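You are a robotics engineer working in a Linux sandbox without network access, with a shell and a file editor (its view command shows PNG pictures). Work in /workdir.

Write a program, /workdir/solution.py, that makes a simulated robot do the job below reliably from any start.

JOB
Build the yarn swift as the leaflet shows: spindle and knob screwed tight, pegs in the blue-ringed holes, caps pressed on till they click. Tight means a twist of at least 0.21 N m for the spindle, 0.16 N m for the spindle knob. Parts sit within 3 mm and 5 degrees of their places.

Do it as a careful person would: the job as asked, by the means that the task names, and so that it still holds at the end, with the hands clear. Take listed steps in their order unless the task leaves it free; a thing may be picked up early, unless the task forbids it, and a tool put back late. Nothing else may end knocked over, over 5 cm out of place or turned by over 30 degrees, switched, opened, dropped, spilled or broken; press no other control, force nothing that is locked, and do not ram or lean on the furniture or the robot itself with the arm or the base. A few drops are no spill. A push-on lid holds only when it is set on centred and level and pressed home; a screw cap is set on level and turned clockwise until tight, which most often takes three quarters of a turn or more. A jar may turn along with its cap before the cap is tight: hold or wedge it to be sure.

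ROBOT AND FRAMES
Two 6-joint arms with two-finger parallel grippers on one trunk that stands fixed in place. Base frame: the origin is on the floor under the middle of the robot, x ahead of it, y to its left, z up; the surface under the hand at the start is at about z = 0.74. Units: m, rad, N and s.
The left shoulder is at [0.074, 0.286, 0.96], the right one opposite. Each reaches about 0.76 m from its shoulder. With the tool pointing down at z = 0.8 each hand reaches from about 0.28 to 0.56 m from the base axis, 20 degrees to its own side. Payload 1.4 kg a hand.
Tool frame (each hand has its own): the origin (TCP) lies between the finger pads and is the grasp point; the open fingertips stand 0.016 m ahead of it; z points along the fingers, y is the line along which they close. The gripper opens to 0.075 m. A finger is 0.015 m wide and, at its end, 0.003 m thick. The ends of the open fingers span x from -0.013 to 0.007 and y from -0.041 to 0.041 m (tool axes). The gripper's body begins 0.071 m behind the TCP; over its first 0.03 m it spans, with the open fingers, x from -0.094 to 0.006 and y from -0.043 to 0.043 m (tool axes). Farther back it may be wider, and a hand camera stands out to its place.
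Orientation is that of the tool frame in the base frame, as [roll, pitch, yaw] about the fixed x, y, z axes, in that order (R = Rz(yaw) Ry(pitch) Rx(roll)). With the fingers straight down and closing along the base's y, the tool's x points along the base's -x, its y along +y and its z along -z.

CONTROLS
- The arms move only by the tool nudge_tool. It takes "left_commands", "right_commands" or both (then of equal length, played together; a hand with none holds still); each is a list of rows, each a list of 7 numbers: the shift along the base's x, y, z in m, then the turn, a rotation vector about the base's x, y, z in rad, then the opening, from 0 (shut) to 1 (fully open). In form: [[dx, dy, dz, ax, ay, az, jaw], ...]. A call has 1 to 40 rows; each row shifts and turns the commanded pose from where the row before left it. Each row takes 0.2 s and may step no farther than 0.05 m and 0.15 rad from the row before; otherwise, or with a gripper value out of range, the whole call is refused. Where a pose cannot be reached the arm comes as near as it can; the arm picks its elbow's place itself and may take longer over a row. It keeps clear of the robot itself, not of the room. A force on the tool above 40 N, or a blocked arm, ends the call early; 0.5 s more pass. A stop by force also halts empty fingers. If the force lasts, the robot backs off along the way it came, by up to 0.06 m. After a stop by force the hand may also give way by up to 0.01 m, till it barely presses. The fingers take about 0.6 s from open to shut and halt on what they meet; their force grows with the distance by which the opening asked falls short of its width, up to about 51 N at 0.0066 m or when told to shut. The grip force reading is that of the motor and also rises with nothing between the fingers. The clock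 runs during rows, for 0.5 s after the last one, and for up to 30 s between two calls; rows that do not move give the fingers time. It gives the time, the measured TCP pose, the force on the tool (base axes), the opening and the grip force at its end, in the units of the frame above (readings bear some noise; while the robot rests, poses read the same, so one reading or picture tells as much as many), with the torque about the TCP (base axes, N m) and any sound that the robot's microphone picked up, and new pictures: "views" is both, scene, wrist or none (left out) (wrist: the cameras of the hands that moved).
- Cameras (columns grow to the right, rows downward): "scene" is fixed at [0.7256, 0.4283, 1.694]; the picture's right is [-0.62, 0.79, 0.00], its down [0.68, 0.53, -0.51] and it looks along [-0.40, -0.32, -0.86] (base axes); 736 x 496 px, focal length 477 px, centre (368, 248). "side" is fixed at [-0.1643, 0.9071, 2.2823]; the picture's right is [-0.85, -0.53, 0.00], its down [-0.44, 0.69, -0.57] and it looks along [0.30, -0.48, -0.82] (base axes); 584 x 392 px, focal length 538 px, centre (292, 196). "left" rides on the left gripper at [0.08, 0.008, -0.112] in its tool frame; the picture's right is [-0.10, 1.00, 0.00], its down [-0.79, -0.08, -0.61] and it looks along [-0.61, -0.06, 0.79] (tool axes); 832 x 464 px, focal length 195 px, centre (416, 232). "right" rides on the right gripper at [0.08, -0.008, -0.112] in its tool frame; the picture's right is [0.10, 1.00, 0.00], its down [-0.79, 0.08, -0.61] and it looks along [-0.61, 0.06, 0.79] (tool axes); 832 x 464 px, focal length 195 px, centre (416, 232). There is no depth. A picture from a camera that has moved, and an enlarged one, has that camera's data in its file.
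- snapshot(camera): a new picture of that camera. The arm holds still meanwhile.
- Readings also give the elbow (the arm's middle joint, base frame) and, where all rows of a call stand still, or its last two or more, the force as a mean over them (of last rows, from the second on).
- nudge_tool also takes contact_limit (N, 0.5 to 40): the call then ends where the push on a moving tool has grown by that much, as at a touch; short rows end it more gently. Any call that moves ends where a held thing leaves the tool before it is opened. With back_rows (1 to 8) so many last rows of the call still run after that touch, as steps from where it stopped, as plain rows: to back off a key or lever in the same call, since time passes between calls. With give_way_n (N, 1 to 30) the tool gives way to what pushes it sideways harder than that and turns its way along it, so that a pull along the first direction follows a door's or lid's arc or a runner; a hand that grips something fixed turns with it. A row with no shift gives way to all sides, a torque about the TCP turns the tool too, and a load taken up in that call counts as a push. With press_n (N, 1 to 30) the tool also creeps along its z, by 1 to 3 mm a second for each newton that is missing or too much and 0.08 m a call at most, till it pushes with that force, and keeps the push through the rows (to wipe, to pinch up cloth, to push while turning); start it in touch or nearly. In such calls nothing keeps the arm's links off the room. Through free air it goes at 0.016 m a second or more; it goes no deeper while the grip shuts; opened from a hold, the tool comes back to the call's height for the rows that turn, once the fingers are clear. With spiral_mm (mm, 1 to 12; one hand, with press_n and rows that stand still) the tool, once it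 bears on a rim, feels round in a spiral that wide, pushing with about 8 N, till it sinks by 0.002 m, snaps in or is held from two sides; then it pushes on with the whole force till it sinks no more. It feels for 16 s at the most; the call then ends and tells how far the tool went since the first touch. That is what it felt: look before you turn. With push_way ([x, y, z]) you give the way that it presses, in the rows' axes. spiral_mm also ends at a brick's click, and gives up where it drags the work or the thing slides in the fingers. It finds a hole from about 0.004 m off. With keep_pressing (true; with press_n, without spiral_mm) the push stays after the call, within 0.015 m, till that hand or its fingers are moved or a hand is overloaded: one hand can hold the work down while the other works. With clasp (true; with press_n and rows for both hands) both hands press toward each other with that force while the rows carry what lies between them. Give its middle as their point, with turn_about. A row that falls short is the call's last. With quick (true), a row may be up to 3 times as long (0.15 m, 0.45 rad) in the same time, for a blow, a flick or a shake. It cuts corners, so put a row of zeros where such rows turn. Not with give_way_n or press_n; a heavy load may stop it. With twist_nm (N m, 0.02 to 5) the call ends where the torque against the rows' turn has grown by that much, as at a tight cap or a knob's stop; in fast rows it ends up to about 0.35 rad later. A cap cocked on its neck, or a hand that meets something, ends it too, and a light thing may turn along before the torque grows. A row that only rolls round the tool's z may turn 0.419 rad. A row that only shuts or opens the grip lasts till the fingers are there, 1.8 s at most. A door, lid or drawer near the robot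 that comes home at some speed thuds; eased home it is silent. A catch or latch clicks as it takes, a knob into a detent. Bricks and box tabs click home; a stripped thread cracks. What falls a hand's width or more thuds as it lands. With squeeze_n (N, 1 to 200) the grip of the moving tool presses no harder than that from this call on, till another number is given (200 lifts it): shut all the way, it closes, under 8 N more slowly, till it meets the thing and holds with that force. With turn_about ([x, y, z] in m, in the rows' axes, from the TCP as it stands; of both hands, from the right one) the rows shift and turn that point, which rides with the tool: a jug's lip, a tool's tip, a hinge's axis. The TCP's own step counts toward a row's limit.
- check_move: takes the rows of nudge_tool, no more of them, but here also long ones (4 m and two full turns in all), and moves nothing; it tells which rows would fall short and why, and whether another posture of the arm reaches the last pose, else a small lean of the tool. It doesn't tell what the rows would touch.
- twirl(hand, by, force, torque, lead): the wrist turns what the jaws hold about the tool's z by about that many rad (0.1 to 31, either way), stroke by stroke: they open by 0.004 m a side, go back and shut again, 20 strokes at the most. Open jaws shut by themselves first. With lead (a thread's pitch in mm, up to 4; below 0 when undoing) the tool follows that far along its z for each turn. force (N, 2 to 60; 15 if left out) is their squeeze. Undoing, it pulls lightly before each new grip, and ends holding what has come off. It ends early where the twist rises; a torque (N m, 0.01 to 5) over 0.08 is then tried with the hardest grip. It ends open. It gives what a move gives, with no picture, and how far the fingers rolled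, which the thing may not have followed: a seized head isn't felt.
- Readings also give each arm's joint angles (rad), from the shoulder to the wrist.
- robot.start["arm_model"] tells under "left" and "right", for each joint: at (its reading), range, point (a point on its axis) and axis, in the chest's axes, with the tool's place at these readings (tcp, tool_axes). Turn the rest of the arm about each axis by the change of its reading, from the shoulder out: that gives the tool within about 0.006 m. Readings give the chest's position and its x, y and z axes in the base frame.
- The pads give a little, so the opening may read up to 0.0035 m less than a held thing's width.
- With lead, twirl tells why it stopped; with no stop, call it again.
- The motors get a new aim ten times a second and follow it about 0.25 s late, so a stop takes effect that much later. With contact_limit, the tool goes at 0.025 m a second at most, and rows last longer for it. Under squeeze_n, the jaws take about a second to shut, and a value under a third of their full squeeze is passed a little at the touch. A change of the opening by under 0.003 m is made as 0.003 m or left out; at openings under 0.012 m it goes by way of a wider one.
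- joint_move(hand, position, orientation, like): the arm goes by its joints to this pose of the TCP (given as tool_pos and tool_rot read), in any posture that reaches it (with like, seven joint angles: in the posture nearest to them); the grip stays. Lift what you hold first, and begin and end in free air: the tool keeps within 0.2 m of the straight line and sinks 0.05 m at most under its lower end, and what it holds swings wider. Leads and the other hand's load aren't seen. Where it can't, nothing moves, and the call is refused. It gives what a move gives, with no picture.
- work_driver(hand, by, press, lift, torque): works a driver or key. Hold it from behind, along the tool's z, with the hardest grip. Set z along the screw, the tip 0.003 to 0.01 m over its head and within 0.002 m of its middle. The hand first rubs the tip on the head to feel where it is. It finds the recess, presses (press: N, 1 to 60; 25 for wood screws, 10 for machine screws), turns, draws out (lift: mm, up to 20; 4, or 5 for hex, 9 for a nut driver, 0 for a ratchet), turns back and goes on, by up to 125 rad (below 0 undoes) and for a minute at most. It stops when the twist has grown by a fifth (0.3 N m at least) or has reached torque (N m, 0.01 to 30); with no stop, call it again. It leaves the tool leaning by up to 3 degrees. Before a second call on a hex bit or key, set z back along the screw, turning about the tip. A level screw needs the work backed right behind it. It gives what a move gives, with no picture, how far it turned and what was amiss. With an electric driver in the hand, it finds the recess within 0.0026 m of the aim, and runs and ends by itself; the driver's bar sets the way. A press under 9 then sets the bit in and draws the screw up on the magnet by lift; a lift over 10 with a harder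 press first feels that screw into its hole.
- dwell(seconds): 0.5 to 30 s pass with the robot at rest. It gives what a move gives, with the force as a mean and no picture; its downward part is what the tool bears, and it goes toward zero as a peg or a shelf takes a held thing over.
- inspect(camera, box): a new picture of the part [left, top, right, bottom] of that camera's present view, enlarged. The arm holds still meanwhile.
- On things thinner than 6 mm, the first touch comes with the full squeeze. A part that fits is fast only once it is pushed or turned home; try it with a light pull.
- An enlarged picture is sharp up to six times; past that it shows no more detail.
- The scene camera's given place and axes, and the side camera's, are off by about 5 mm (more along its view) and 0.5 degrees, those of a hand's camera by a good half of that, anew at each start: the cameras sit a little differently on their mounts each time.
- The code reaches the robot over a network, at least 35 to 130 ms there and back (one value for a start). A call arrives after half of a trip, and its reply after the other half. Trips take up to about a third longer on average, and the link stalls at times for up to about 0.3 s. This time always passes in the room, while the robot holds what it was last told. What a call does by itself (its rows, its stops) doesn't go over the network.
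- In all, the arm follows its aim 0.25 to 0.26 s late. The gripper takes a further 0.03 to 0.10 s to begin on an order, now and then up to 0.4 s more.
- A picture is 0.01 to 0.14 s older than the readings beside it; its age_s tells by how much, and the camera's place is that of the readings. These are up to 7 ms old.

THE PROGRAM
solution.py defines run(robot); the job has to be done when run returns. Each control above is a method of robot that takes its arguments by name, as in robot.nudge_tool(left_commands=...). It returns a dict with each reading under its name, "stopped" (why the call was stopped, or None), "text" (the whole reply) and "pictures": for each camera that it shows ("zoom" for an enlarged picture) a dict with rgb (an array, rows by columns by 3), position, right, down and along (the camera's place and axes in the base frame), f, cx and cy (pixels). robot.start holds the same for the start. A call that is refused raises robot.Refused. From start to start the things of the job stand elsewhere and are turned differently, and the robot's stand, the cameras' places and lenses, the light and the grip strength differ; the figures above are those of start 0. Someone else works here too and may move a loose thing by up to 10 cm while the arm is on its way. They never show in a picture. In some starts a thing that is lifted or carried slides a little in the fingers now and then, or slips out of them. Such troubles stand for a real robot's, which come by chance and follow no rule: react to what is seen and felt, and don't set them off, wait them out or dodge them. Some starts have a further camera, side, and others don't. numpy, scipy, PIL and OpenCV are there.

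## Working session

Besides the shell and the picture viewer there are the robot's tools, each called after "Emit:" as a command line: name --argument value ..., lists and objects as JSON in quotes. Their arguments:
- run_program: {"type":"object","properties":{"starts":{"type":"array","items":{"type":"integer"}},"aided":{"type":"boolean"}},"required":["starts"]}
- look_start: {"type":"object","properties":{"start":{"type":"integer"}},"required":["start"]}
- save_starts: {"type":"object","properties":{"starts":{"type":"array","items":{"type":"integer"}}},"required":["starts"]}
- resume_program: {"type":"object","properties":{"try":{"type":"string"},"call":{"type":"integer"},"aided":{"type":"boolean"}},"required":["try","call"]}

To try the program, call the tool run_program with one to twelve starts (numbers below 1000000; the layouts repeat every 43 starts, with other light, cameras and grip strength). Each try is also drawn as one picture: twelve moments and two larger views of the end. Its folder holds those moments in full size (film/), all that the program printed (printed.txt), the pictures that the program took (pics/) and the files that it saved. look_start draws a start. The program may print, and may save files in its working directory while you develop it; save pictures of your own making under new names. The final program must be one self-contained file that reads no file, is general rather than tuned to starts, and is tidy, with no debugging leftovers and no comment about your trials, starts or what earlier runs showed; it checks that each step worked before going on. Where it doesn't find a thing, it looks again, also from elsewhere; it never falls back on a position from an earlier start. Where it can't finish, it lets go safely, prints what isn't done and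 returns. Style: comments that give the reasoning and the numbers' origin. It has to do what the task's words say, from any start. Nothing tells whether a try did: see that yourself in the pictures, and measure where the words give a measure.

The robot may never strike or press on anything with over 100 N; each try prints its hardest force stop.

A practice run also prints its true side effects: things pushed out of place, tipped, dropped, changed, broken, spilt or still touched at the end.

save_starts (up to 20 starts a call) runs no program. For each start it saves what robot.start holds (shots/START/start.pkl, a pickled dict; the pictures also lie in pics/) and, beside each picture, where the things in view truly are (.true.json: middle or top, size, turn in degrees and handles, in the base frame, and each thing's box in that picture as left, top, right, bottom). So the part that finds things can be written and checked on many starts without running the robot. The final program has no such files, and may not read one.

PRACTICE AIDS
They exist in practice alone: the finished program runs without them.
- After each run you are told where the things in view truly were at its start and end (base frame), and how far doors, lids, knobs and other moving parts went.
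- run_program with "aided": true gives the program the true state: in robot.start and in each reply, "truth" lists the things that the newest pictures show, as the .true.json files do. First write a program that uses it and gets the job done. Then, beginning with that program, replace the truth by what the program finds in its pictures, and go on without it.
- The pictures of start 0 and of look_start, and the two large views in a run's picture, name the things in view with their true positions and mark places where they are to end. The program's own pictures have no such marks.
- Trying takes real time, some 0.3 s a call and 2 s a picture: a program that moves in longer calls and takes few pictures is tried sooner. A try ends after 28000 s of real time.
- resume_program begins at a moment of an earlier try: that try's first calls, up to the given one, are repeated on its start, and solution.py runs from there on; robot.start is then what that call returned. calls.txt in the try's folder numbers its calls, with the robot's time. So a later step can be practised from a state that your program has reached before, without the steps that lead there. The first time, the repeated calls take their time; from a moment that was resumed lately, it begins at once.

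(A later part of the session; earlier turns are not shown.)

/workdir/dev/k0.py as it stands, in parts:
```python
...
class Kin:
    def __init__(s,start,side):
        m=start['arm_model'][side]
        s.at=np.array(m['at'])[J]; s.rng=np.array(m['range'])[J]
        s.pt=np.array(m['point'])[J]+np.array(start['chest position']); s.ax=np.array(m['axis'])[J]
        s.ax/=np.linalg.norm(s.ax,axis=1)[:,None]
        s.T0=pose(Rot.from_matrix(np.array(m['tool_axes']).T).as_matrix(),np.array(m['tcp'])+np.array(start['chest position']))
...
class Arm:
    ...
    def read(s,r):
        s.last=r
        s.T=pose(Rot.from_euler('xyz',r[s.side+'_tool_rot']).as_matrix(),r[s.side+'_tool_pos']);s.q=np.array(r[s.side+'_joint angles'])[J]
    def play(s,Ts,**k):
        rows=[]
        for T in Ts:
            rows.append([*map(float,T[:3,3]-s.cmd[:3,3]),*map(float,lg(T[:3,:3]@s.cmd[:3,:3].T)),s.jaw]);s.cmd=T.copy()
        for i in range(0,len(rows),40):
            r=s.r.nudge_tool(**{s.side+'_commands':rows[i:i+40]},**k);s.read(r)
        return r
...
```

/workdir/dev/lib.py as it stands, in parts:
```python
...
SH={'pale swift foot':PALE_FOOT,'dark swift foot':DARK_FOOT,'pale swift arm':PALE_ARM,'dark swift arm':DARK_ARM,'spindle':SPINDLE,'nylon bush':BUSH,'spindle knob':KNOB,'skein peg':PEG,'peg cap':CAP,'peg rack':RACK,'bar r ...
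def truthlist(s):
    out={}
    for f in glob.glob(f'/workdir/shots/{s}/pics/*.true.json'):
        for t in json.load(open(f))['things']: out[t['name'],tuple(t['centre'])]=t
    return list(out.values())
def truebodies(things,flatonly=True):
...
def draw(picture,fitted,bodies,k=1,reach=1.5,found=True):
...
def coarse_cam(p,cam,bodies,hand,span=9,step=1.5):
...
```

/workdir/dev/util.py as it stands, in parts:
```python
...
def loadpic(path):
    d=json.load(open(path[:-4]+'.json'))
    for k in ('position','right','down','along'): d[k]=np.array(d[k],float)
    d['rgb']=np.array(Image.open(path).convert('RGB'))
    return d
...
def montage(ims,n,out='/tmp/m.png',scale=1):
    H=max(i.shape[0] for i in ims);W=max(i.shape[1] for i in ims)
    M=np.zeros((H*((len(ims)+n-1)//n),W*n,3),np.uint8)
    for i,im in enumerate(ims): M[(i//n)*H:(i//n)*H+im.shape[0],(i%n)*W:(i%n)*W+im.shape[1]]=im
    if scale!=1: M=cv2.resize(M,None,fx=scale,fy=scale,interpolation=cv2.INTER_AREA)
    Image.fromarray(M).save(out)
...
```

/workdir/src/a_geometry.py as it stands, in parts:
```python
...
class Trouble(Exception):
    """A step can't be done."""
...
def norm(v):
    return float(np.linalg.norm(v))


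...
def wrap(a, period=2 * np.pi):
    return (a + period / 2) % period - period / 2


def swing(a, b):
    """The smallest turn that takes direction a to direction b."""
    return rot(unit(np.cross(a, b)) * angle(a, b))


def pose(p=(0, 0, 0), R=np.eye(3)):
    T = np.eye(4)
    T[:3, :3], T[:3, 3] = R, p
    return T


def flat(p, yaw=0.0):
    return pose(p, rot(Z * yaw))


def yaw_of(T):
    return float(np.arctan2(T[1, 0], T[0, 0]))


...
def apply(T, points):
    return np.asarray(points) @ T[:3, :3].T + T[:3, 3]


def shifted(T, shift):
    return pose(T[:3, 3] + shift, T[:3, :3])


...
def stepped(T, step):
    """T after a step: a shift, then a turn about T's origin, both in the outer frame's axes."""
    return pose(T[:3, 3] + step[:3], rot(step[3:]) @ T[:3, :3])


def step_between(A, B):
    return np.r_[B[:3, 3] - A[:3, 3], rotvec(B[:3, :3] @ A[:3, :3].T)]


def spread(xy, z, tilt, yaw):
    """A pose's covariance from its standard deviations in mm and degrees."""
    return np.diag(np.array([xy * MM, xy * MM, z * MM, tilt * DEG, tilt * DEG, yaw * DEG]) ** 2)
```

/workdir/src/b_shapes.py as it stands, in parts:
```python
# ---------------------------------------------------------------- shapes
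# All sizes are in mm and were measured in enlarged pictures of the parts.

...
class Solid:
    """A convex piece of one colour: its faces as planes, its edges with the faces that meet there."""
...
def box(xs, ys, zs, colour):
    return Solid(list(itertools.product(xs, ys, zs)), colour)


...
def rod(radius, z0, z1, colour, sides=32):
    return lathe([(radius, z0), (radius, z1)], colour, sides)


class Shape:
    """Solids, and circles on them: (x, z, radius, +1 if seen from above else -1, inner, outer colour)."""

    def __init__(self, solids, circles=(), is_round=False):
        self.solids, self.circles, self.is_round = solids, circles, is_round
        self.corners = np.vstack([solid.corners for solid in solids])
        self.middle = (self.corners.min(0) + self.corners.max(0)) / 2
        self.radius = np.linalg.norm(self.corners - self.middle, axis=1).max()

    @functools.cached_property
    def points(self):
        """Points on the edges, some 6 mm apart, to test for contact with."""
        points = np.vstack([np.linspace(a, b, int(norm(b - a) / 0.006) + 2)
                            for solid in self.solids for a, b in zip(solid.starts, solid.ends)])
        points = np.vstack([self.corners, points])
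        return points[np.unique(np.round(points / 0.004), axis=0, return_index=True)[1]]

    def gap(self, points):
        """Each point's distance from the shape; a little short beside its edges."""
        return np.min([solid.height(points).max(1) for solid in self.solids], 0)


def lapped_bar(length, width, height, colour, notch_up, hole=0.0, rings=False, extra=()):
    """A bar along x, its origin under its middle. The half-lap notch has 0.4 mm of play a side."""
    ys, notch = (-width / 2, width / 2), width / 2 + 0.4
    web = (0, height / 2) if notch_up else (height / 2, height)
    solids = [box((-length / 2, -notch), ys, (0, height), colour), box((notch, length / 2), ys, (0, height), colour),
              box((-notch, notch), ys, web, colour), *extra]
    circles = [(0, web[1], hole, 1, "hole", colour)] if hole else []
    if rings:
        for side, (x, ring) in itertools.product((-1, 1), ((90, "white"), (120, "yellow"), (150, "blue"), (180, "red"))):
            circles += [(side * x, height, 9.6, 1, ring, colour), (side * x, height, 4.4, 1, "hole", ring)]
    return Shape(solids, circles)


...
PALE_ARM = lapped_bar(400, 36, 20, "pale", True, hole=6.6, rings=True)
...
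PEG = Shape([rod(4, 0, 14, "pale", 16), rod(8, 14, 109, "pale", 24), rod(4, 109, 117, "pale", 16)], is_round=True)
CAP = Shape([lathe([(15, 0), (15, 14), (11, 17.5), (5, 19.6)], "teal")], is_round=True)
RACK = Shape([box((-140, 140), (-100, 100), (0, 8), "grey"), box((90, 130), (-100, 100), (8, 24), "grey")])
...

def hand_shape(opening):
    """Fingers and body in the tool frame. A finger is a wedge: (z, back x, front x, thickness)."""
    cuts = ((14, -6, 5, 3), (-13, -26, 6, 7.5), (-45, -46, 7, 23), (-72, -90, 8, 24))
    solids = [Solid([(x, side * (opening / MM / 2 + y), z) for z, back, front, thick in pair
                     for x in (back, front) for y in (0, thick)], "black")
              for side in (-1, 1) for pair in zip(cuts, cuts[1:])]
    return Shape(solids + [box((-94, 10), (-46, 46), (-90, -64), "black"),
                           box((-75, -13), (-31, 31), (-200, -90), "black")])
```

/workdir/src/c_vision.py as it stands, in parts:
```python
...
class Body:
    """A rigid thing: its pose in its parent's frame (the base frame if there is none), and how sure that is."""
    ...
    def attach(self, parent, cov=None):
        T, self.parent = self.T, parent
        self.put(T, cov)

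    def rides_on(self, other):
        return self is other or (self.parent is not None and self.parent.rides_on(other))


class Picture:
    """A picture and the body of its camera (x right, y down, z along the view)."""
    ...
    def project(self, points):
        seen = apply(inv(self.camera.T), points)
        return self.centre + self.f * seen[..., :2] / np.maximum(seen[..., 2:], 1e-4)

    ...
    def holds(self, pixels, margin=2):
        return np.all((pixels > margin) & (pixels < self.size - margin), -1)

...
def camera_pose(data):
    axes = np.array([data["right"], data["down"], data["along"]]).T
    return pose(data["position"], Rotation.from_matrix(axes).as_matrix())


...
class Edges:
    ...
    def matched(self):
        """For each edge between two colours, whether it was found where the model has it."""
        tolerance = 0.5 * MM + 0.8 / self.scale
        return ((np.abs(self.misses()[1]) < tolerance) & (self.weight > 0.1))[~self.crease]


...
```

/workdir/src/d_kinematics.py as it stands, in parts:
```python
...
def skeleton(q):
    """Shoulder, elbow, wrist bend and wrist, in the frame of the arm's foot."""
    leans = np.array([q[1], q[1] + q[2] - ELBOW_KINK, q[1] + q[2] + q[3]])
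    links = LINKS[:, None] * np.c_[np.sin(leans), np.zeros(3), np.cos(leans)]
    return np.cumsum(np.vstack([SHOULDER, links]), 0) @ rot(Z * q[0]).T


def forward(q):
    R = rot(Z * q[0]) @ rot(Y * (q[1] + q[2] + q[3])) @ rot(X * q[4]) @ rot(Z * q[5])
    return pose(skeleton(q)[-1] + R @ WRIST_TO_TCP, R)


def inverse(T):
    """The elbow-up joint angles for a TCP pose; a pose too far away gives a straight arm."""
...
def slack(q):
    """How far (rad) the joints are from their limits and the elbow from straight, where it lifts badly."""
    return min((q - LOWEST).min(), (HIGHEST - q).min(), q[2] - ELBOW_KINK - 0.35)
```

```bash
cd /workdir; python3 - <<'EOF'
s=open('src/b_shapes.py').read()
i=s.index('def hand_shape')
s=s[:i]+'''@functools.cache
def hand_shape(opening_mm):
    """Fingers, body and camera in the tool frame. A finger is a wedge: (z, back x, front x, thickness)."""
    cuts = ((14.5, -6, 5, 3), (-13, -26, 6, 7.5), (-45, -46, 7, 23), (-72, -90, 8, 24))
    solids = [Solid([(x, side * (opening_mm / 2 + y), z) for z, back, front, thick in pair
                     for x in (back, front) for y in (0, thick)], "black")
              for side in (-1, 1) for pair in zip(cuts, cuts[1:])]
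    return Shape(solids + [box((-94, 7), (-46, 46), (-90, -66), "black"), box((-77, -11), (-33, 33), (-200, -90), None),
                           box((66, 94), (-21, 21), (-128, -100), None), box((-11, 80), (-15, 15), (-160, -115), None)])


# The arm's links and the robot's stand, a little larger than they look; check_move gave the stand's extent.
LINK_SHAPES = [Shape([rod(radius, -30, length + 30, None, 8)]) for radius, length in ((45, 264), (52, 252), (55, 74))]
STAND = Shape([box((-150, 168), (-460, 460), (-190, -103), None), box((-60, 50), (-60, 60), (-103, 500), None),
               *(box((10, 110), (y - 50, y + 50), (-103, 40), None) for y in (-300, 300))])
'''
s=s.replace("def __init__(self, solids, circles=(), is_round=False):\n        self.solids, self.circles, self.is_round = solids, circles, is_round",
"def __init__(self, solids, circles=(), is_round=False, weight=0.0):\n        self.solids, self.circles, self.is_round, self.weight = solids, circles, is_round, weight")
s=s.replace('''        self.corners = np.vstack([solid.corners for solid in solids])
        self.middle = (self.corners.min(0) + self.corners.max(0)) / 2
''','''        self.corners = np.vstack([solid.corners for solid in solids])
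        self.low, self.high = self.corners.min(0), self.corners.max(0)
        self.middle = (self.low + self.high) / 2
''')
s=s.replace('''    def gap(self, points):
        """Each point's distance from the shape; a little short beside its edges."""
        return np.min([solid.height(points).max(1) for solid in self.solids], 0)
''','''    def gap(self, points, enough):
        """The least distance of the points from the shape, up to enough; a little short beside its edges."""
        points = points[np.all((points > self.low - enough) & (points < self.high + enough), 1)]
        return min([enough] + [solid.height(points).max(1).min() for solid in self.solids if len(points)])
''')
s=s.replace("    return Shape(solids, circles)\n","    return Shape(solids, circles, weight=1.5)\n")
open('src/b_shapes.py','w').write(s)
EOF
cat > src/e_arm.py <<'EOF'


# ---------------------------------------------------------------- an arm, and where it truly is

# The ways in which an arm differs from its readings, as slices of one error vector: each joint's
# zero, the pose of the arm's foot, the camera on its mount, each joint's backlash, and what is left
# over at one resting place. A Kalman filter learns them from every picture of the hand's camera.
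ZEROS, FOOT, MOUNT, BACKLASH, PASSING = (slice(i, i + 6) for i in range(0, 30, 6))
ERROR_SPREAD = np.r_[np.array([1.5, 1.5, 1.5, 3, 2, 3]) * DEG, [10 * MM] * 3, [1 * DEG] * 3,
                     [1.5 * MM] * 3, [0.3 * DEG] * 3, [0.1 * DEG] * 6, [0.07 * DEG] * 6]
# Each joint is a spring (N m / rad) with dry friction, which stops it this far short of its aim.
# Both follow from how far the readings trail the command, in free air and against the table.
STIFFNESS = np.array([80, 80, 80, 10, 10, 10])
FRICTION = np.array([0.18, 0.5, 0.38, 0.32, 0.4, 0.28]) * DEG
FULL_OPENING = 0.075


class Arm:
    def __init__(self, robot, side):
        self.robot, self.side = robot, side
        start = robot.start
        self.chest = pose(start["chest position"], np.array(start["chest axes"]).T)
        self.foot = self.chest @ pose([0.06, 0.3 if side == "left" else -0.3, 0])
        self.error, self.doubt = np.zeros(30), np.diag(ERROR_SPREAD ** 2)
        self.q = self.read_joints(start)
        self.mount = inv(self.foot @ forward(self.q)) @ camera_pose(start["pictures"][side])
        self.aim, self.way, self.opening = self.q.copy(), np.zeros(6), FULL_OPENING
        self.camera = Body(side + " camera")
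        self.hand = Body(side + " hand", parent=self.camera)
        self.cast, self.held, self.moves_in_step = (0, 0), None, 2
        self.take_in(start)

    # ---- readings

    def read_joints(self, reply):
        turn = Rotation.from_euler("xyz", reply[self.side + "_tool_rot"]).as_matrix()
        return inverse(inv(self.foot) @ pose(reply[self.side + "_tool_pos"], turn))

    def take_in(self, reply):
        q = self.read_joints(reply)
        moved, self.q, self.reply = q - self.q, q, reply
        self.way = np.clip(self.way + moved / (0.15 * DEG), -1, 1)
        keep = np.ones(30)
        keep[PASSING] = np.exp(-np.abs(moved) / (1.5 * DEG))
        self.error *= keep
        self.doubt = self.doubt * np.outer(keep, keep) + np.diag((1 - keep ** 2) * ERROR_SPREAD ** 2)
        self.doubt[ZEROS, ZEROS] += np.eye(6) * (0.05 * DEG) ** 2 * norm(moved)
        self.width = reply[self.side + "_grip_width"]
        self.hand.shape = hand_shape(round(self.width / MM))
        self.place_bodies()

    def true_tcp(self, q, error=None):
        error = self.error if error is None else error
        return stepped(self.foot, error[FOOT]) @ forward(q + error[ZEROS] - error[BACKLASH] * self.way + error[PASSING])

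    def true_camera(self, error):
        return self.true_tcp(self.q, error) @ stepped(self.mount, error[MOUNT])

    def place_bodies(self):
        T = self.true_camera(self.error)
        self.rates = np.array([step_between(T, self.true_camera(self.error + 1e-5 * e)) for e in np.eye(30)]).T / 1e-5
        self.camera.put(T, self.rates @ self.doubt @ self.rates.T + spread(0.1, 0.1, 0.02, 0.02))
        self.hand.put(self.true_tcp(self.q))
        self.expected = T, self.camera.cov

    def learn(self):
        """Take over what a fit has made of the camera's pose."""
        T, cov = self.expected
        gain = self.doubt @ self.rates.T @ np.linalg.inv(cov)
        self.error = self.error + gain @ step_between(T, self.camera.T)
        self.doubt = self.doubt - gain @ (cov - self.camera.cov) @ gain.T
        self.place_bodies()

    def joints_for(self, T):
        """The readings at which the TCP is truly at T."""
        error = self.error
        return inverse(inv(stepped(self.foot, error[FOOT])) @ T) - error[ZEROS] + error[BACKLASH] * self.way - error[PASSING]

    @property
    def grasp(self):
        """The hand's pose in the frame of what it holds."""
        return inv(self.held.T) @ self.hand.T

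    def outline(self, q, opening=None):
        """The hand and the links as bodies, at these readings."""
        hand = Body("hand", hand_shape(round((self.width if opening is None else opening) / MM)), self.true_tcp(q))
        joints = apply(stepped(self.foot, self.error[FOOT]), skeleton(q + self.error[ZEROS]))
        return [hand] + [Body("link", shape, pose(a, swing(Z, b - a))) for shape, a, b in zip(LINK_SHAPES, joints, joints[1:])]

    # ---- moving

    def spring(self, q, force, point, torque=np.zeros(3)):
        """How far the aim must lie past q to exert this force, at this point of the tool frame, and torque."""
        T = forward(q) @ pose(point)
        rates = np.array([step_between(T, forward(q + 1e-5 * e) @ pose(point)) for e in np.eye(6)]) / 1e-5
        return rates @ np.r_[force, torque] / STIFFNESS

    def sag(self, q):
        if self.held is None:
            return np.zeros(6)
        return self.spring(q, Z * self.held.shape.weight, apply(inv(self.grasp), self.held.shape.middle))

    def rows(self, aims):
        """The rows that take the commanded pose through these joint angles."""
        poses = [self.foot @ forward(q) for q in [self.aim, *aims]]
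        self.aim = aims[-1]
        return [[*map(float, step_between(a, b)), self.opening / FULL_OPENING] for a, b in zip(poses, poses[1:])]

    def send(self, rows, **options):
        for first in range(0, len(rows), 40):
            self.take_in(self.robot.nudge_tool(**{self.side + "_commands": rows[first:first + 40]}, **options))
            if self.reply["stopped"]:
                self.lose_step()
                break
        return self.reply

    def lose_step(self):
        """The commanded pose is no longer known: take it to be where the arm rests, and correct that as it moves."""
        self.aim, self.moves_in_step = self.q + self.sag(self.q), 0

    def run(self, path, pace=1.0, **options):
        """Take the aim through a path of joint angles, in rows of up to 0.04 m and 0.13 rad at full pace."""
        aims = [self.aim]
        for q in path:
            start = aims[-1]
            poses = [forward(start + (q - start) * share) for share in np.linspace(0, 1, 7)]
            steps = [step_between(a, b) for a, b in zip(poses, poses[1:])]
            count = int(6 * max(max(norm(step[:3]) / 0.04, norm(step[3:]) / 0.13) for step in steps) / pace) + 1
            aims += [start + (q - start) * (i + 1) / count for i in range(count)]
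        return self.send(self.rows(aims[1:]), **options)

    def steer(self, path, pace=1.0, **options):
        """Take the readings through a path in free air: each joint is aimed past its goal by its sag and friction."""
        aims, last = [], self.q
        lag = np.clip(self.aim - self.q - self.sag(self.q), -FRICTION, FRICTION)
        for q in path:
            share = np.clip((q - last) / (0.15 * DEG), -1, 1)
            lag = lag + np.abs(share) * (np.sign(share) * FRICTION - lag)
            aims.append(q + self.sag(q) + lag)
            last = q
        if not self.run(aims, pace, **options)["stopped"]:
            self.moves_in_step += 1
            self.aim = self.aim + (self.q - last) * max(0.1, 1 / self.moves_in_step)

    def line(self, T, pace=0.5, **options):
        """Move the TCP straight to its true pose T."""
        step = step_between(self.hand.T, T)
        count = int(max(norm(step[:3]) / 0.02, norm(step[3:]) / 0.1)) + 1
        self.steer([self.joints_for(stepped(self.hand.T, step * (i + 1) / count)) for i in range(count)], pace, **options)

    def jaws(self, opening, **options):
        self.opening = float(np.clip(opening, 0, FULL_OPENING))
        self.send(self.rows([self.aim] * 2), **options)

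    def picture(self, box=None):
        if box is None:
            return Picture(self.robot.snapshot(camera=self.side)["pictures"][self.side], self.camera, self.cast)
        return Picture(self.robot.inspect(camera=self.side, box=box)["pictures"]["zoom"], self.camera, self.cast)
EOF
cat > src/g_bench.py <<'EOF'


# ---------------------------------------------------------------- looking and moving about the table

def clearance(movers, obstacle, enough):
    """The least distance between the movers and an obstacle, up to enough."""
    for mover in movers:
        if norm(mover.middle - obstacle.middle) - mover.shape.radius - obstacle.shape.radius < enough:
            T = inv(obstacle.T) @ mover.T
            enough = obstacle.shape.gap(apply(T, mover.shape.points), enough)
            enough = mover.shape.gap(apply(inv(T), obstacle.shape.points), enough) if enough > 0 else enough
    return enough


def room(movers, obstacles, enough):
    for obstacle in obstacles:
        enough = clearance(movers, obstacle, enough)
        if enough <= 0:
            break
    return enough


class Bench:
    """The arms and all that is known of the things on the table."""

    def __init__(self, robot):
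        self.robot = robot
        self.left, self.right = self.arms = Arm(robot, "left"), Arm(robot, "right")
        self.stand = Body("stand", STAND, self.left.chest)
        self.things = []
        self.random = np.random.default_rng(0)

    def other(self, arm):
        return self.left if arm is self.right else self.right

    def scenery(self):
        return self.things + [self.stand] + [body for arm in self.arms for body in arm.outline(arm.q)]

    def obstacles(self, arm, but=()):
        return [body for body in self.things if not any(body.rides_on(gone) for gone in (arm.camera, *but))] + [self.stand]

    def zoom(self, arm, wide, points, margin):
        """An enlarged picture of the points and a margin (m) round them, or None if they are out of view."""
        pixels = wide.project(points)
        border = margin * wide.f / max(0.05, (np.mean(points, 0) - wide.camera.p) @ wide.camera.axis)
        low, high = pixels.min(0) - border, pixels.max(0) + border
        half = wide.size / 2 * np.clip(np.max((high - low) / wide.size), 1 / 6, 1)
        centre = np.clip((low + high) / 2, half, wide.size - half)
        return arm.picture([int(v) for v in (*(centre - half), *(centre + half))]) if wide.holds((low + high) / 2) else None

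    def look(self, arm, at=(), zoom=(), reaches=(6, 3, 1.5, 0.8)):
        """Measure the hand's true pose and these bodies' poses in one fit. Returns how well each thing matched."""
        pictures = [arm.picture()]
        pictures += filter(None, [self.zoom(arm, pictures[0], np.atleast_2d(points), 0.03) for points in zoom])
        matches = fit(pictures, self.things, [arm.camera, *at], self.scenery(), reaches)
        arm.learn()
        self.pictures = pictures
        return matches

    def travel(self, arm, goal):
        """Bring the arm to these readings by a way that keeps it and its load 15 mm from all else."""
        obstacles = self.obstacles(arm) + self.other(arm).outline(self.other(arm).q)
        load = [(body.shape, inv(arm.hand.T) @ body.T) for body in self.things if body.rides_on(arm.camera)]
        levers = np.array([0.55, 0.55, 0.45, 0.3, 0.25, 0.25 if load else 0.13])

        def room_at(q, enough):
            movers = arm.outline(q)
            return room(movers + [Body("load", shape, movers[0].T @ T) for shape, T in load], obstacles, enough)

        def raised(q, height):
            return np.clip(arm.joints_for(shifted(arm.true_tcp(q), Z * height)), LOWEST + 0.1, HIGHEST - 0.1)

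        def detours():
            yield []
            for height in (0.03, 0.06, 0.1, 0.15):
                yield [raised(arm.q, height), raised(goal, height)]
            for _ in range(150):
                heights = self.random.uniform(0, 0.15, 3)
                between = arm.q + (goal - arm.q) * self.random.uniform(0, 1, 6) + self.random.normal(0, 0.2, 6)
                yield [raised(arm.q, heights[0]), raised(between, heights[1]), raised(goal, heights[2])]

        # Where the way begins or ends close to something, the margin grows with the distance from there.
        ends = [(q, room_at(q, 0.015) - 1 * MM) for q in (arm.q, goal)]
        for vias in detours():
            path = [arm.q, *vias, goal]
            steps = np.vstack([np.linspace(a, b, int(norm((b - a) * levers) / 0.015) + 2) for a, b in zip(path, path[1:])])
            margins = np.min([gap + 0.15 * np.linalg.norm((steps - q) * levers, axis=1) for q, gap in ends], 0).clip(max=0.015)
            if all(slack(q) > 0 for q in vias) and all(
                    room_at(steps[i], 0.016) >= margins[i] for i in self.random.permutation(len(steps))):
                arm.steer(path[1:], 0.8 if load else 1.0)
                return
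        raise Trouble(f"no free way for the {arm.side} arm")
EOF
cat > dev/ex.py <<'EOF'
from lib import *
np.set_printoptions(precision=2,suppress=True,linewidth=170)
def truth_bench(robot):
    s=int(os.getcwd().split('start')[-1].split('_')[0])%43
    b=Bench(robot); B=truebodies(truthlist(s)); rest=[t for t in B if t.name=='bar rest'][0]
    b.table=Body('table',Shape([box((-226.5,546),(-961.5,291),(-20,0),'mat'),box((-238.5,558),(-973.5,303),(-20,-0.3),'pale')]),pose([*rest.p[:2],0.74]))
    b.things=B+[b.table]; b.by={t.name:t for t in B}; b.centre=rest.p-[0.005,.335,0]
    for t in B: t.cov=spread(1,.3,.2,.5)
    return b
def park(b,arm):
    sg=1 if arm is b.left else -1
    b.travel(arm,arm.joints_for(pose([.16,sg*.58,.98],rot(Z*sg*1.2)@DOWN)))
def calibrate(b,arm,n=4):
    sg=1 if arm is b.left else -1
    for i,(yaw,g,x,dx,dy) in enumerate([(0,0,0,0,.15),(1.3,-.3,.3,0,.25),(-1.3,0,-.3,-.04,.1),(0.3,-.5,0,.03,.3)][:n]):
        T=pose([.33+dx,b.centre[1]+sg*dy,.96],rot(Z*yaw)@rot(Y*g)@rot(X*x)@DOWN)
        az=arm.joints_for(T)[0]; T=pose(T[:3,3],rot(Z*az)@T[:3,:3])
        b.travel(arm,np.clip(arm.joints_for(T),LOWEST+.1,HIGHEST-.1))
        p=arm.picture()
        if i==0: coarse_cam(p,arm.camera,b.things,[arm.hand]); arm.camera.cov=spread(20,20,4,4)
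        m=fit([p],b.things,[arm.camera],b.scenery(),(25,12,6,3,1.5) if i==0 else (12,6,3,1.5))
        if i==0: arm.camera.cov=np.linalg.inv(np.linalg.inv(arm.camera.cov)+np.linalg.inv(arm.expected[1]))
        arm.learn()
def off(A,B):
    d=step_between(B,A); return f'{(d[:3]/MM).round(1)} {(d[3:]/DEG).round(1)}'
def show(b,bodies,name):
    ims=[draw(p,bodies,b.scenery() if False else b.things+[a.hand for a in b.arms]) for p in b.pictures]
    montage(ims,2,out=name+'.png')
def save_state(b,name):
    r=b.robot; b.robot=None
    for a in b.arms: a.robot=None; a.reply={k:v for k,v in a.reply.items() if k!='pictures'}
    pics=getattr(b,'pictures',None); b.pictures=None
    pickle.dump(b,open(name+'.pkl','wb')); b.robot=r; b.pictures=pics
    for a in b.arms: a.robot=r
def load_state(robot,path):
    b=pickle.load(open(path,'rb')); b.robot=robot
    for a in b.arms: a.robot=robot
    for t in b.things:
        if t.name in SH: t.shape=SH[t.name]
    return b
EOF
cat > solution.py <<'EOF'
import sys; sys.path.insert(0,'/workdir/dev')
from ex import *
def run(robot):
    b=truth_bench(robot); L,R=b.arms
    park(b,R); calibrate(b,L)
    d,f=b.by['dark swift foot'],b.by['pale swift foot']
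    G=pose([-.044,0,.019],DOWN); T=d.T@G
    print('slack',slack(L.joints_for(T)))
    L.opening=.06
    b.travel(L,L.joints_for(shifted(T,Z*.05)))
    m=b.look(L,[d]); print(m[d]); T=d.T@G
    L.line(shifted(T,Z*.01)); L.line(T,0.2); print('grasp',off(L.hand.T,T))
    L.jaws(0); print(L.width,L.reply['left_grip_force'],off(L.hand.T,T))
    d.attach(L.camera,spread(2,2,3,3)); L.held=d
    L.line(shifted(T,Z*.06)); print('lag',(L.aim-L.q-L.sag(L.q))/DEG,off(L.hand.T,shifted(T,Z*.06)))
    m=b.look(L,[d]); print(m[d],off(L.grasp,G))
    goal=min((f.T@flat([0,0,0],a) for a in (np.pi/2,-np.pi/2)),key=lambda g:abs(wrap(yaw_of(g)-yaw_of(d.T))))
    b.travel(L,L.joints_for(shifted(goal,Z*.06)@L.grasp))
    for h in (.034,.030,.030):
        d.cov=spread(1,1,1,1); f.cov=spread(1,.2,.2,.5)
        m=b.look(L,[d,f],zoom=[d.p]); print(np.round(m[d],2),np.round(m[f],2),off(L.grasp,G),'|',off(d.T,goal))
        goal=min((f.T@flat([0,0,0],a) for a in (np.pi/2,-np.pi/2)),key=lambda g:abs(wrap(yaw_of(g)-yaw_of(d.T))))
        L.line(shifted(goal,Z*h)@L.grasp,0.2); print('  ->',off(d.T,goal))
    b.look(L,[d,f],zoom=[d.p]); print(off(d.T,goal)); show(b,[d,f],'hover'); save_state(b,'s1')
    for h in (.022,.016,.012,.008,.004,0,-.004):
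        L.run([L.joints_for(shifted(goal,Z*h)@L.grasp)+L.sag(L.q)],0.1); print(h,off(d.T,goal),L.reply['left_force'])
    d.cov=spread(1,1,1,1);b.look(L,[d,f],zoom=[d.p]); print(off(d.T,goal)); show(b,[d,f],'down')
    L.jaws(.06); L.held=None; d.attach(None); L.line(shifted(L.hand.T,Z*.08))
EOF
python3 -c "
import sys; sys.path.insert(0,'dev')
from ex import *
t=time.time(); print([len(s.points) for s in (hand_shape(40),PALE_ARM,PEG,CAP,RACK,STAND,LINK_SHAPES[0])],time.time()-t)"
```

```text
[804, 364, 320, 156, 490, 1904, 520] 0.031111717224121094
```

Emit:
run_program --starts '[0]' --aided true

```text
start 0: the program crashed; ended at 0 s after 0 calls; force stops 0; side effects: none; picture: runs/009_start0/film.png
truly, at the start (base frame, m): pale swift foot middle [0.365, -0.01, 0.759], turned -90.0 degrees; dark swift foot middle [0.37, 0.325, 0.768], turned 0.0 degrees; nylon bush middle [0.212, -0.336, 0.754], turned 84.0 degrees; pale swift arm middle [0.37, 0.397, 0.766], turned 0.0 degrees; dark swift arm middle [0.37, 0.253, 0.766], turned 0.0 degrees; skein peg middle [0.44, -0.27, 0.808], turned -90.0 degrees; skein peg middle [0.44, -0.32, 0.808], turned -90.0 degrees; skein peg middle [0.44, -0.37, 0.808], turned -90.0 degrees; skein peg middle [0.44, -0.42, 0.808], turned -90.0 degrees; spindle middle [0.298, -0.422, 0.759], turned -65.0 degrees; spindle knob middle [0.208, -0.41, 0.759], turned -136.0 degrees; peg cap middle [0.37, -0.275, 0.758], turned -90.0 degrees; peg cap middle [0.397, -0.34, 0.758], turned 114.0 degrees; peg cap middle [0.505, -0.353, 0.75], turned -41.0 degrees; peg cap middle [0.338, -0.326, 0.758], turned -131.0 degrees; peg rack middle [0.33, -0.345, 0.752], turned -90.0 degrees
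truly, at the end (base frame, m): pale swift foot middle [0.365, -0.01, 0.759], turned -90.0 degrees; dark swift foot middle [0.37, 0.325, 0.768], turned 0.0 degrees; nylon bush middle [0.212, -0.336, 0.754], turned 84.0 degrees; pale swift arm middle [0.37, 0.397, 0.766], turned 0.0 degrees; dark swift arm middle [0.37, 0.253, 0.766], turned 0.0 degrees; skein peg middle [0.44, -0.27, 0.808], turned -90.0 degrees; skein peg middle [0.44, -0.32, 0.808], turned -90.0 degrees; skein peg middle [0.44, -0.37, 0.808], turned -90.0 degrees; skein peg middle [0.44, -0.42, 0.808], turned -90.0 degrees; spindle middle [0.298, -0.422, 0.759], turned -65.0 degrees; spindle knob middle [0.208, -0.41, 0.759], turned -136.0 degrees; peg cap middle [0.37, -0.275, 0.758], turned -90.0 degrees; peg cap middle [0.397, -0.34, 0.758], turned 114.0 degrees; peg cap middle [0.505, -0.353, 0.75], turned -41.0 degrees; peg cap middle [0.338, -0.326, 0.758], turned -131.0 degrees; peg rack middle [0.33, -0.345, 0.752], turned -90.0 degrees
Traceback (most recent call last):
  File "solution.py", line 5, in run
    park(b,R); calibrate(b,L)
    ~~~~^^^^^
  File "/workdir/dev/ex.py", line 12, in park
    b.travel(arm,arm.joints_for(pose([.16,sg*.58,.98],rot(Z*sg*1.2)@DOWN)))
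    ~~~~~~~~^^^^^^^^^^^^^^^^^^^^^^^^^^^^^^^^^^^^^^^^^^^^^^^^^^^^^^^^^^^^^^^
  File "/workdir/src/g_bench.py", line 92, in travel
    raise Trouble(f"no free way for the {arm.side} arm")
lib.Trouble: no free way for the right arm
```

```bash
cd /workdir; python3 - <<'EOF'
s=open('src/e_arm.py').read()
s=s.replace('''"""The hand and the links as bodies, at these readings."""''','''"""The hand, wrist, forearm and upper arm as bodies, at these readings."""''')
s=s.replace('''        return [hand] + [Body("link", shape, pose(a, swing(Z, b - a))) for shape, a, b in zip(LINK_SHAPES, joints, joints[1:])]''',
'''        links = [Body("link", shape, pose(a, swing(Z, b - a))) for shape, a, b in zip(LINK_SHAPES, joints, joints[1:])]
        return [hand, *links[::-1]]''')
open('src/e_arm.py','w').write(s)
s=open('src/g_bench.py').read()
s=s.replace("movers = arm.outline(q)\n","movers = arm.outline(q)[:3]\n")
open('src/g_bench.py','w').write(s)
EOF
cat > dev/mock.py <<'EOF'
"""Kinematics-only stand-in for the robot: catches crashes without a simulator run."""
import sys,os,runpy; sys.path.insert(0,'/workdir/dev')
from lib import *
class Mock:
    class Refused(Exception): pass
    def __init__(s,n):
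        s.start=pickle.load(open(f'/workdir/shots/{n}/start.pkl','rb')); s.r={k:v for k,v in s.start.items() if k!='pictures'}; s.calls=0; s.pics=0; s.r['stopped']=None
    def nudge_tool(s,**k):
        s.calls+=1; s.r=dict(s.r)
        for side in('left','right'):
            rows=k.get(side+'_commands')
            if rows is None: continue
            assert 1<=len(rows)<=40
            T=pose(s.r[side+'_tool_pos'],Rotation.from_euler('xyz',s.r[side+'_tool_rot']).as_matrix())
            for r in rows:
                assert norm(r[:3])<=.05 and norm(r[3:6])<=.15 and 0<=r[6]<=1,r
                T=stepped(T,np.array(r[:6]))
            s.r[side+'_tool_pos']=list(T[:3,3]); s.r[side+'_tool_rot']=list(Rotation.from_matrix(T[:3,:3]).as_euler('xyz')); s.r[side+'_grip_width']=max(r[6]*.075,.03)
        s.r['clock']+=.2*len(rows)+.6
        return s.r
    def twirl(s,**k): return s.r
    def dwell(s,**k): return s.r
    def blank(s,c):
        s.pics+=1; p=dict(s.start['pictures'][c]); p['rgb']=np.full_like(p['rgb'],100); return p
    def snapshot(s,camera): return {'pictures':{camera:s.blank(camera)}}
    def inspect(s,camera,box): return {'pictures':{'zoom':s.blank(camera)}}
if __name__=='__main__':
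    n=int(sys.argv[1]); d=f'/tmp/mock_start{n}'; os.makedirs(d,exist_ok=True); os.chdir(d)
    m=Mock(n); t=time.time(); runpy.run_path('/workdir/solution.py')['run'](m); print('calls',m.calls,'pics',m.pics,'clock',m.r['clock'],'cpu',time.time()-t)
EOF
python3 dev/mock.py 0 2>&1 | tail -25
```

```text
  File "/workdir/dev/mock.py", line 29, in <module>
    m=Mock(n); t=time.time(); runpy.run_path('/workdir/solution.py')['run'](m); print('calls',m.calls,'pics',m.pics,'clock',m.r['clock'],'cpu',time.time()-t)
                              ~~~~~~~~~~~~~~~~~~~~~~~~~~~~~~~~~~~~~~~~~~~~~^^^
  File "/workdir/solution.py", line 5, in run
    park(b,R); calibrate(b,L)
               ~~~~~~~~~^^^^^
  File "/workdir/dev/ex.py", line 18, in calibrate
    b.travel(arm,np.clip(arm.joints_for(T),LOWEST+.1,HIGHEST-.1))
    ~~~~~~~~^^^^^^^^^^^^^^^^^^^^^^^^^^^^^^^^^^^^^^^^^^^^^^^^^^^^^
  File "/workdir/src/g_bench.py", line 90, in travel
    arm.steer(path[1:], 0.8 if load else 1.0)
    ~~~~~~~~~^^^^^^^^^^^^^^^^^^^^^^^^^^^^^^^^
  File "/workdir/src/e_arm.py", line 142, in steer
    if not self.run(aims, pace, **options)["stopped"]:
           ~~~~~~~~^^^^^^^^^^^^^^^^^^^^^^^
  File "/workdir/src/e_arm.py", line 131, in run
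    return self.send(self.rows(aims[1:]), **options)
           ~~~~~~~~~^^^^^^^^^^^^^^^^^^^^^^^^^^^^^^^^
  File "/workdir/src/e_arm.py", line 112, in send
    self.take_in(self.robot.nudge_tool(**{self.side + "_commands": rows[first:first + 40]}, **options))
                 ~~~~~~~~~~~~~~~~~~~~~^^^^^^^^^^^^^^^^^^^^^^^^^^^^^^^^^^^^^^^^^^^^^^^^^^^^^^^^^^^^^^^^
  File "/workdir/dev/mock.py", line 19, in nudge_tool
    s.r['clock']+=.2*len(rows)+.6
                     ~~~^^^^^^
TypeError: object of type 'NoneType' has no len()
```

```bash
cd /workdir; sed -i "s/            if rows is None: continue/            if rows is None: continue\n            s.r['clock']+=.2*len(rows)/; s/s.r\['clock'\]+=.2\*len(rows)+.6/s.r['clock']+=.6/" dev/mock.py; python3 dev/mock.py 0 2>&1 | tail -5
```

```text
0.004 [ 1.5 -0.4  7.8] [-0.2 -0.1  0. ] [-0.2, -0.5, -1.3]
0 [ 1.5 -0.4  3.8] [-0.2 -0.1  0. ] [-0.2, -0.5, -1.3]
-0.004 [ 1.5 -0.4 -0.2] [-0.2 -0.1  0. ] [-0.2, -0.5, -1.3]
[ 1.5 -0.4 -0.2] [-0.2 -0.1  0. ]
calls 23 pics 16 clock 38.60000000000004 cpu 5.68041205406189
```

Emit:
run_program --starts '[0]' --aided true

```text
start 0: the program ran to its end; ended at 47 s after 39 calls; force stops 0; side effects: none; picture: runs/010_start0/film.png
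truly, at the start (base frame, m): pale swift foot middle [0.365, -0.01, 0.759], turned -90.0 degrees; dark swift foot middle [0.37, 0.325, 0.768], turned 0.0 degrees; nylon bush middle [0.212, -0.336, 0.754], turned 84.0 degrees; pale swift arm middle [0.37, 0.397, 0.766], turned 0.0 degrees; dark swift arm middle [0.37, 0.253, 0.766], turned 0.0 degrees; skein peg middle [0.44, -0.27, 0.808], turned -90.0 degrees; skein peg middle [0.44, -0.32, 0.808], turned -90.0 degrees; skein peg middle [0.44, -0.37, 0.808], turned -90.0 degrees; skein peg middle [0.44, -0.42, 0.808], turned -90.0 degrees; spindle middle [0.298, -0.422, 0.759], turned -65.0 degrees; spindle knob middle [0.208, -0.41, 0.759], turned -136.0 degrees; peg cap middle [0.37, -0.275, 0.758], turned -90.0 degrees; peg cap middle [0.397, -0.34, 0.758], turned 114.0 degrees; peg cap middle [0.505, -0.353, 0.75], turned -41.0 degrees; peg cap middle [0.338, -0.326, 0.758], turned -131.0 degrees; peg rack middle [0.33, -0.345, 0.752], turned -90.0 degrees
truly, at the end (base frame, m): pale swift foot middle [0.366, -0.002, 0.759], turned -91.0 degrees; dark swift foot middle [0.366, 0.326, 0.768], turned 0.0 degrees; nylon bush middle [0.212, -0.336, 0.754], turned 84.0 degrees; pale swift arm middle [0.37, 0.397, 0.766], turned 0.0 degrees; dark swift arm middle [0.37, 0.253, 0.766], turned 0.0 degrees; skein peg middle [0.44, -0.27, 0.808], turned -90.0 degrees; skein peg middle [0.44, -0.32, 0.808], turned -90.0 degrees; skein peg middle [0.44, -0.37, 0.808], turned -90.0 degrees; skein peg middle [0.44, -0.42, 0.808], turned -90.0 degrees; spindle middle [0.298, -0.422, 0.759], turned -65.0 degrees; spindle knob middle [0.208, -0.41, 0.759], turned -136.0 degrees; peg cap middle [0.37, -0.275, 0.758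], turned -90.0 degrees; peg cap middle [0.397, -0.34, 0.758], turned 114.0 degrees; peg cap middle [0.505, -0.353, 0.75], turned -41.0 degrees; peg cap middle [0.338, -0.326, 0.758], turned -131.0 degrees; bar rest middle [0.37, 0.325, 0.748], turned -90.0 degrees
slack 0.8953716054945202
(np.float64(0.9834254143646409), 181)
grasp [-1.3  0.2 -0.6] [ 0.1  0.2 -0.1]
0.0395 51.0 [-2.   0.4 -1.3] [ 0.1  0.3 -0. ]
lag [ 0. -0.  0. -0.  0.  0.] [ 3.  -0.3  0.3] [-0.1 -0.2  0.4]
(np.float64(0.7111111111111111), 90) [-1.6  2.8 -1.3] [-1.5  0.3  0.4]
[  0.19 108.  ] [  1. 202.] [-2.   3.3 -1.5] [-1.5  0.3  0.4] | [-1.6 -2.6 63.5] [-0.5  0.1 -0.2]
  -> [ 0.2  0.2 32.6] [ 0.3 -0.2  0.1]
[  0.21 108.  ] [  1. 211.] [-1.8  4.4 -1.6] [-1.7  0.4  0. ] | [ 0.8 -0.7 32.3] [ 0.6 -0.4  0.5]
  -> [ 1.5  1.  29.2] [-0.2  0.  -0. ]
[  0.15 106.  ] [  1. 212.] [-1.9  5.6 -1.8] [-1.9  0.4 -0.5] | [ 2.1  0.7 29. ] [-0.  -0.   0.6]
  -> [ 1.3  1.3 29. ] [0.1 0.  0.1]
[ 1.3  1.5 28.4] [0.1 0.  0.1]
0.022 [ 3.9 -1.2 27.7] [-0.5 -0.5  0.1] [-0.5, 0.8, 0.9]
0.016 [ 4.  -1.3 19.7] [-0.3 -0.4  0.1] [-3.2, 1.7, 0.7]
0.012 [ 4.8 -2.1 17. ] [-0.5 -0.5  0.1] [0.5, -0.9, 2.0]
0.008 [ 4.9 -2.7 13. ] [-0.5 -0.6  0.1] [-0.7, 1.4, 0.7]
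0.004 [ 4.4 -2.3  8.6] [-0.5 -0.5  0. ] [-0.8, 1.3, 1.5]
0 [ 4.8 -2.6  4.8] [-0.5 -0.6  0.1] [0.0, 1.1, 1.4]
-0.004 [ 5.  -2.8  1.5] [-0.5 -0.6  0.1] [0.0, 0.4, 0.4]
[ 5.3 -2.9  1.4] [-0.5 -0.6  0.2]
```

View /workdir/runs/010_start0/film.png

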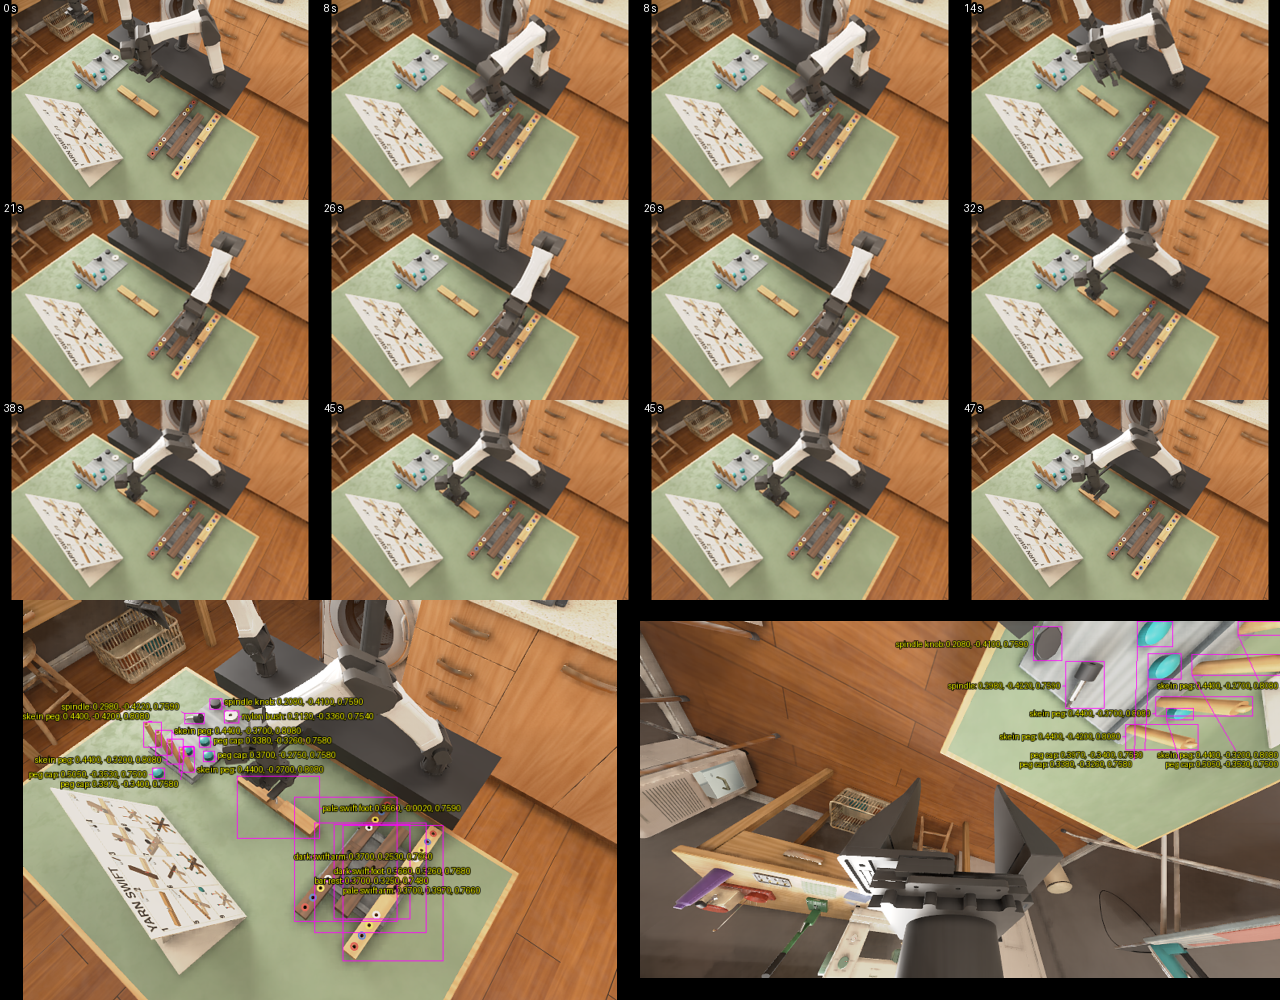

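```bash
cd /workdir; cut -c1-260 runs/010_start0/calls.txt | sed -n 9,22p
```

```text
9 18.8 s snapshot
10 20.6 s nudge_tool
11 20.7 s snapshot
12 22.1 s nudge_tool
13 23.1 s nudge_tool
14 24.3 s nudge_tool
15 26.1 s nudge_tool
16 26.2 s snapshot
17 29.7 s nudge_tool
18 29.8 s snapshot
19 29.8 s inspect
20 31.8 s nudge_tool
21 31.8 s snapshot
22 31.9 s inspect
```

```bash
cd /workdir; ls runs/010_start0/pics | tr '\n' ' '; python3 -c "
import sys; sys.path.insert(0,'dev')
from util import *
montage([loadpic('runs/010_start0/pics/%s_left.png'%n)['rgb'] for n in ('011','016')],2,scale=0.8)"
```

```text
000_left.json 000_left.png 000_right.json 000_right.png 000_scene.json 000_scene.png 000_side.json 000_side.png 003_left.json 003_left.png 006_left.json 006_left.png 009_left.json 009_left.png 011_left.json 011_left.png 014_left.json 014_left.png 020_left.json 020_left.png 022_left.json 022_left.png 023_zoom.json 023_zoom.png 026_left.json 026_left.png 027_zoom.json 027_zoom.png 029_left.json 029_left.png 030_zoom.json 030_zoom.png 032_left.json 032_left.png 033_zoom.json 033_zoom.png 042_left.json 042_left.png 043_zoom.json 043_zoom.png Traceback (most recent call last):
  File "<string>", line 4, in <module>
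    montage([loadpic('runs/010_start0/pics/%s_left.png'%n)['rgb'] for n in ('011','016')],2,scale=0.8)
             ~~~~~~~^^^^^^^^^^^^^^^^^^^^^^^^^^^^^^^^^^^^^^
  File "/workdir/dev/util.py", line 4, in loadpic
    d=json.load(open(path[:-4]+'.json'))
                ~~~~^^^^^^^^^^^^^^^^^^^
FileNotFoundError: [Errno 2] No such file or directory: 'runs/010_start0/pics/016_left.json'
```

View /tmp/m.png

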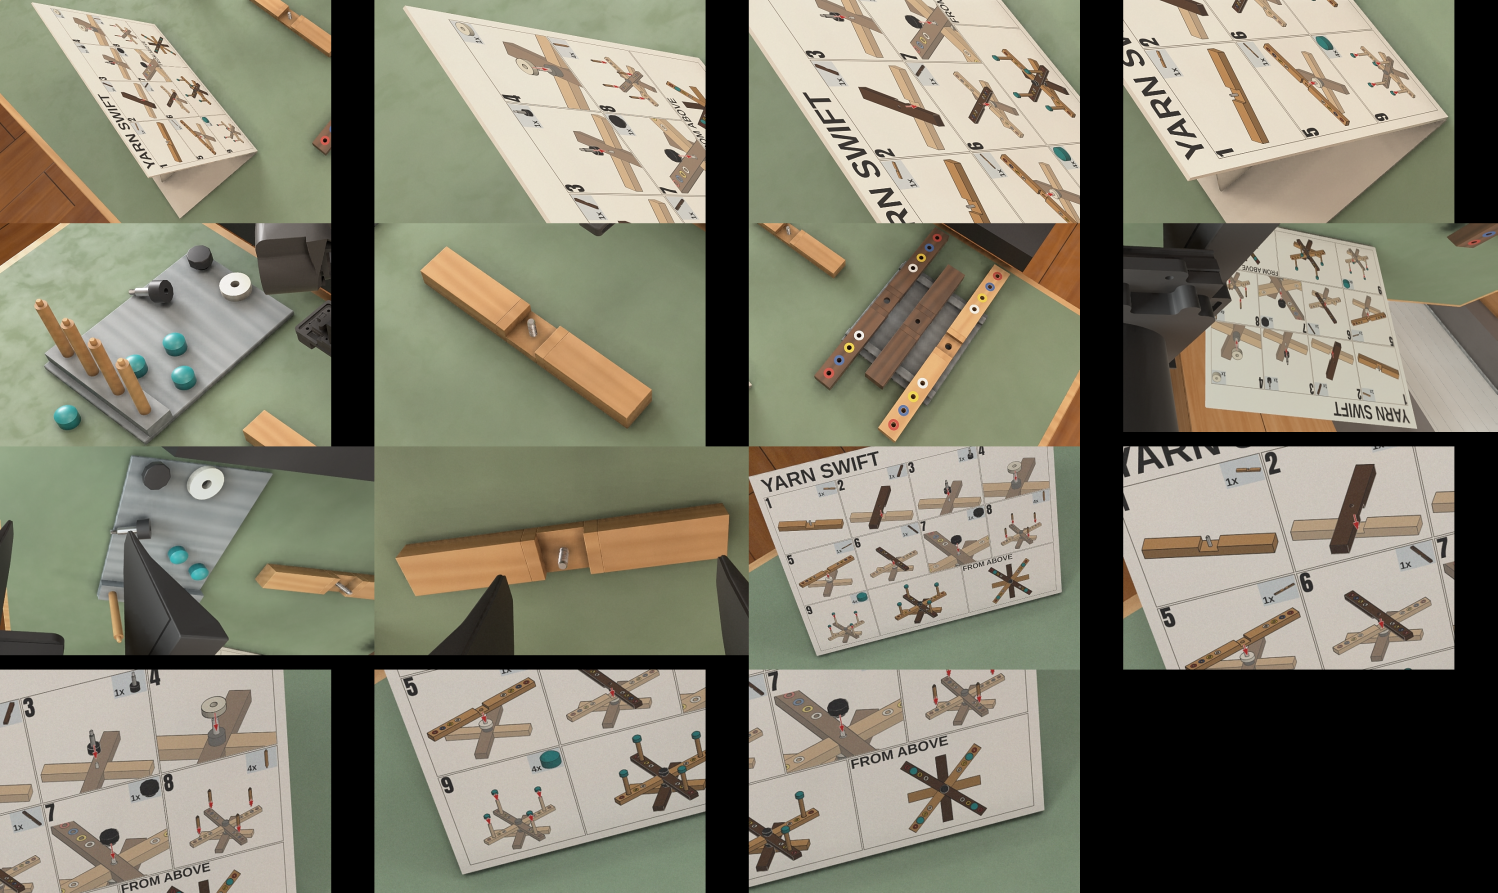

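```bash
cd /workdir; rm /tmp/m.png; python3 -c "
import sys; sys.path.insert(0,'dev')
from util import *
montage([loadpic('runs/010_start0/pics/%s_left.png'%n)['rgb'] for n in ('014','020')],2,scale=0.7)"
```

```text
(no output)
```

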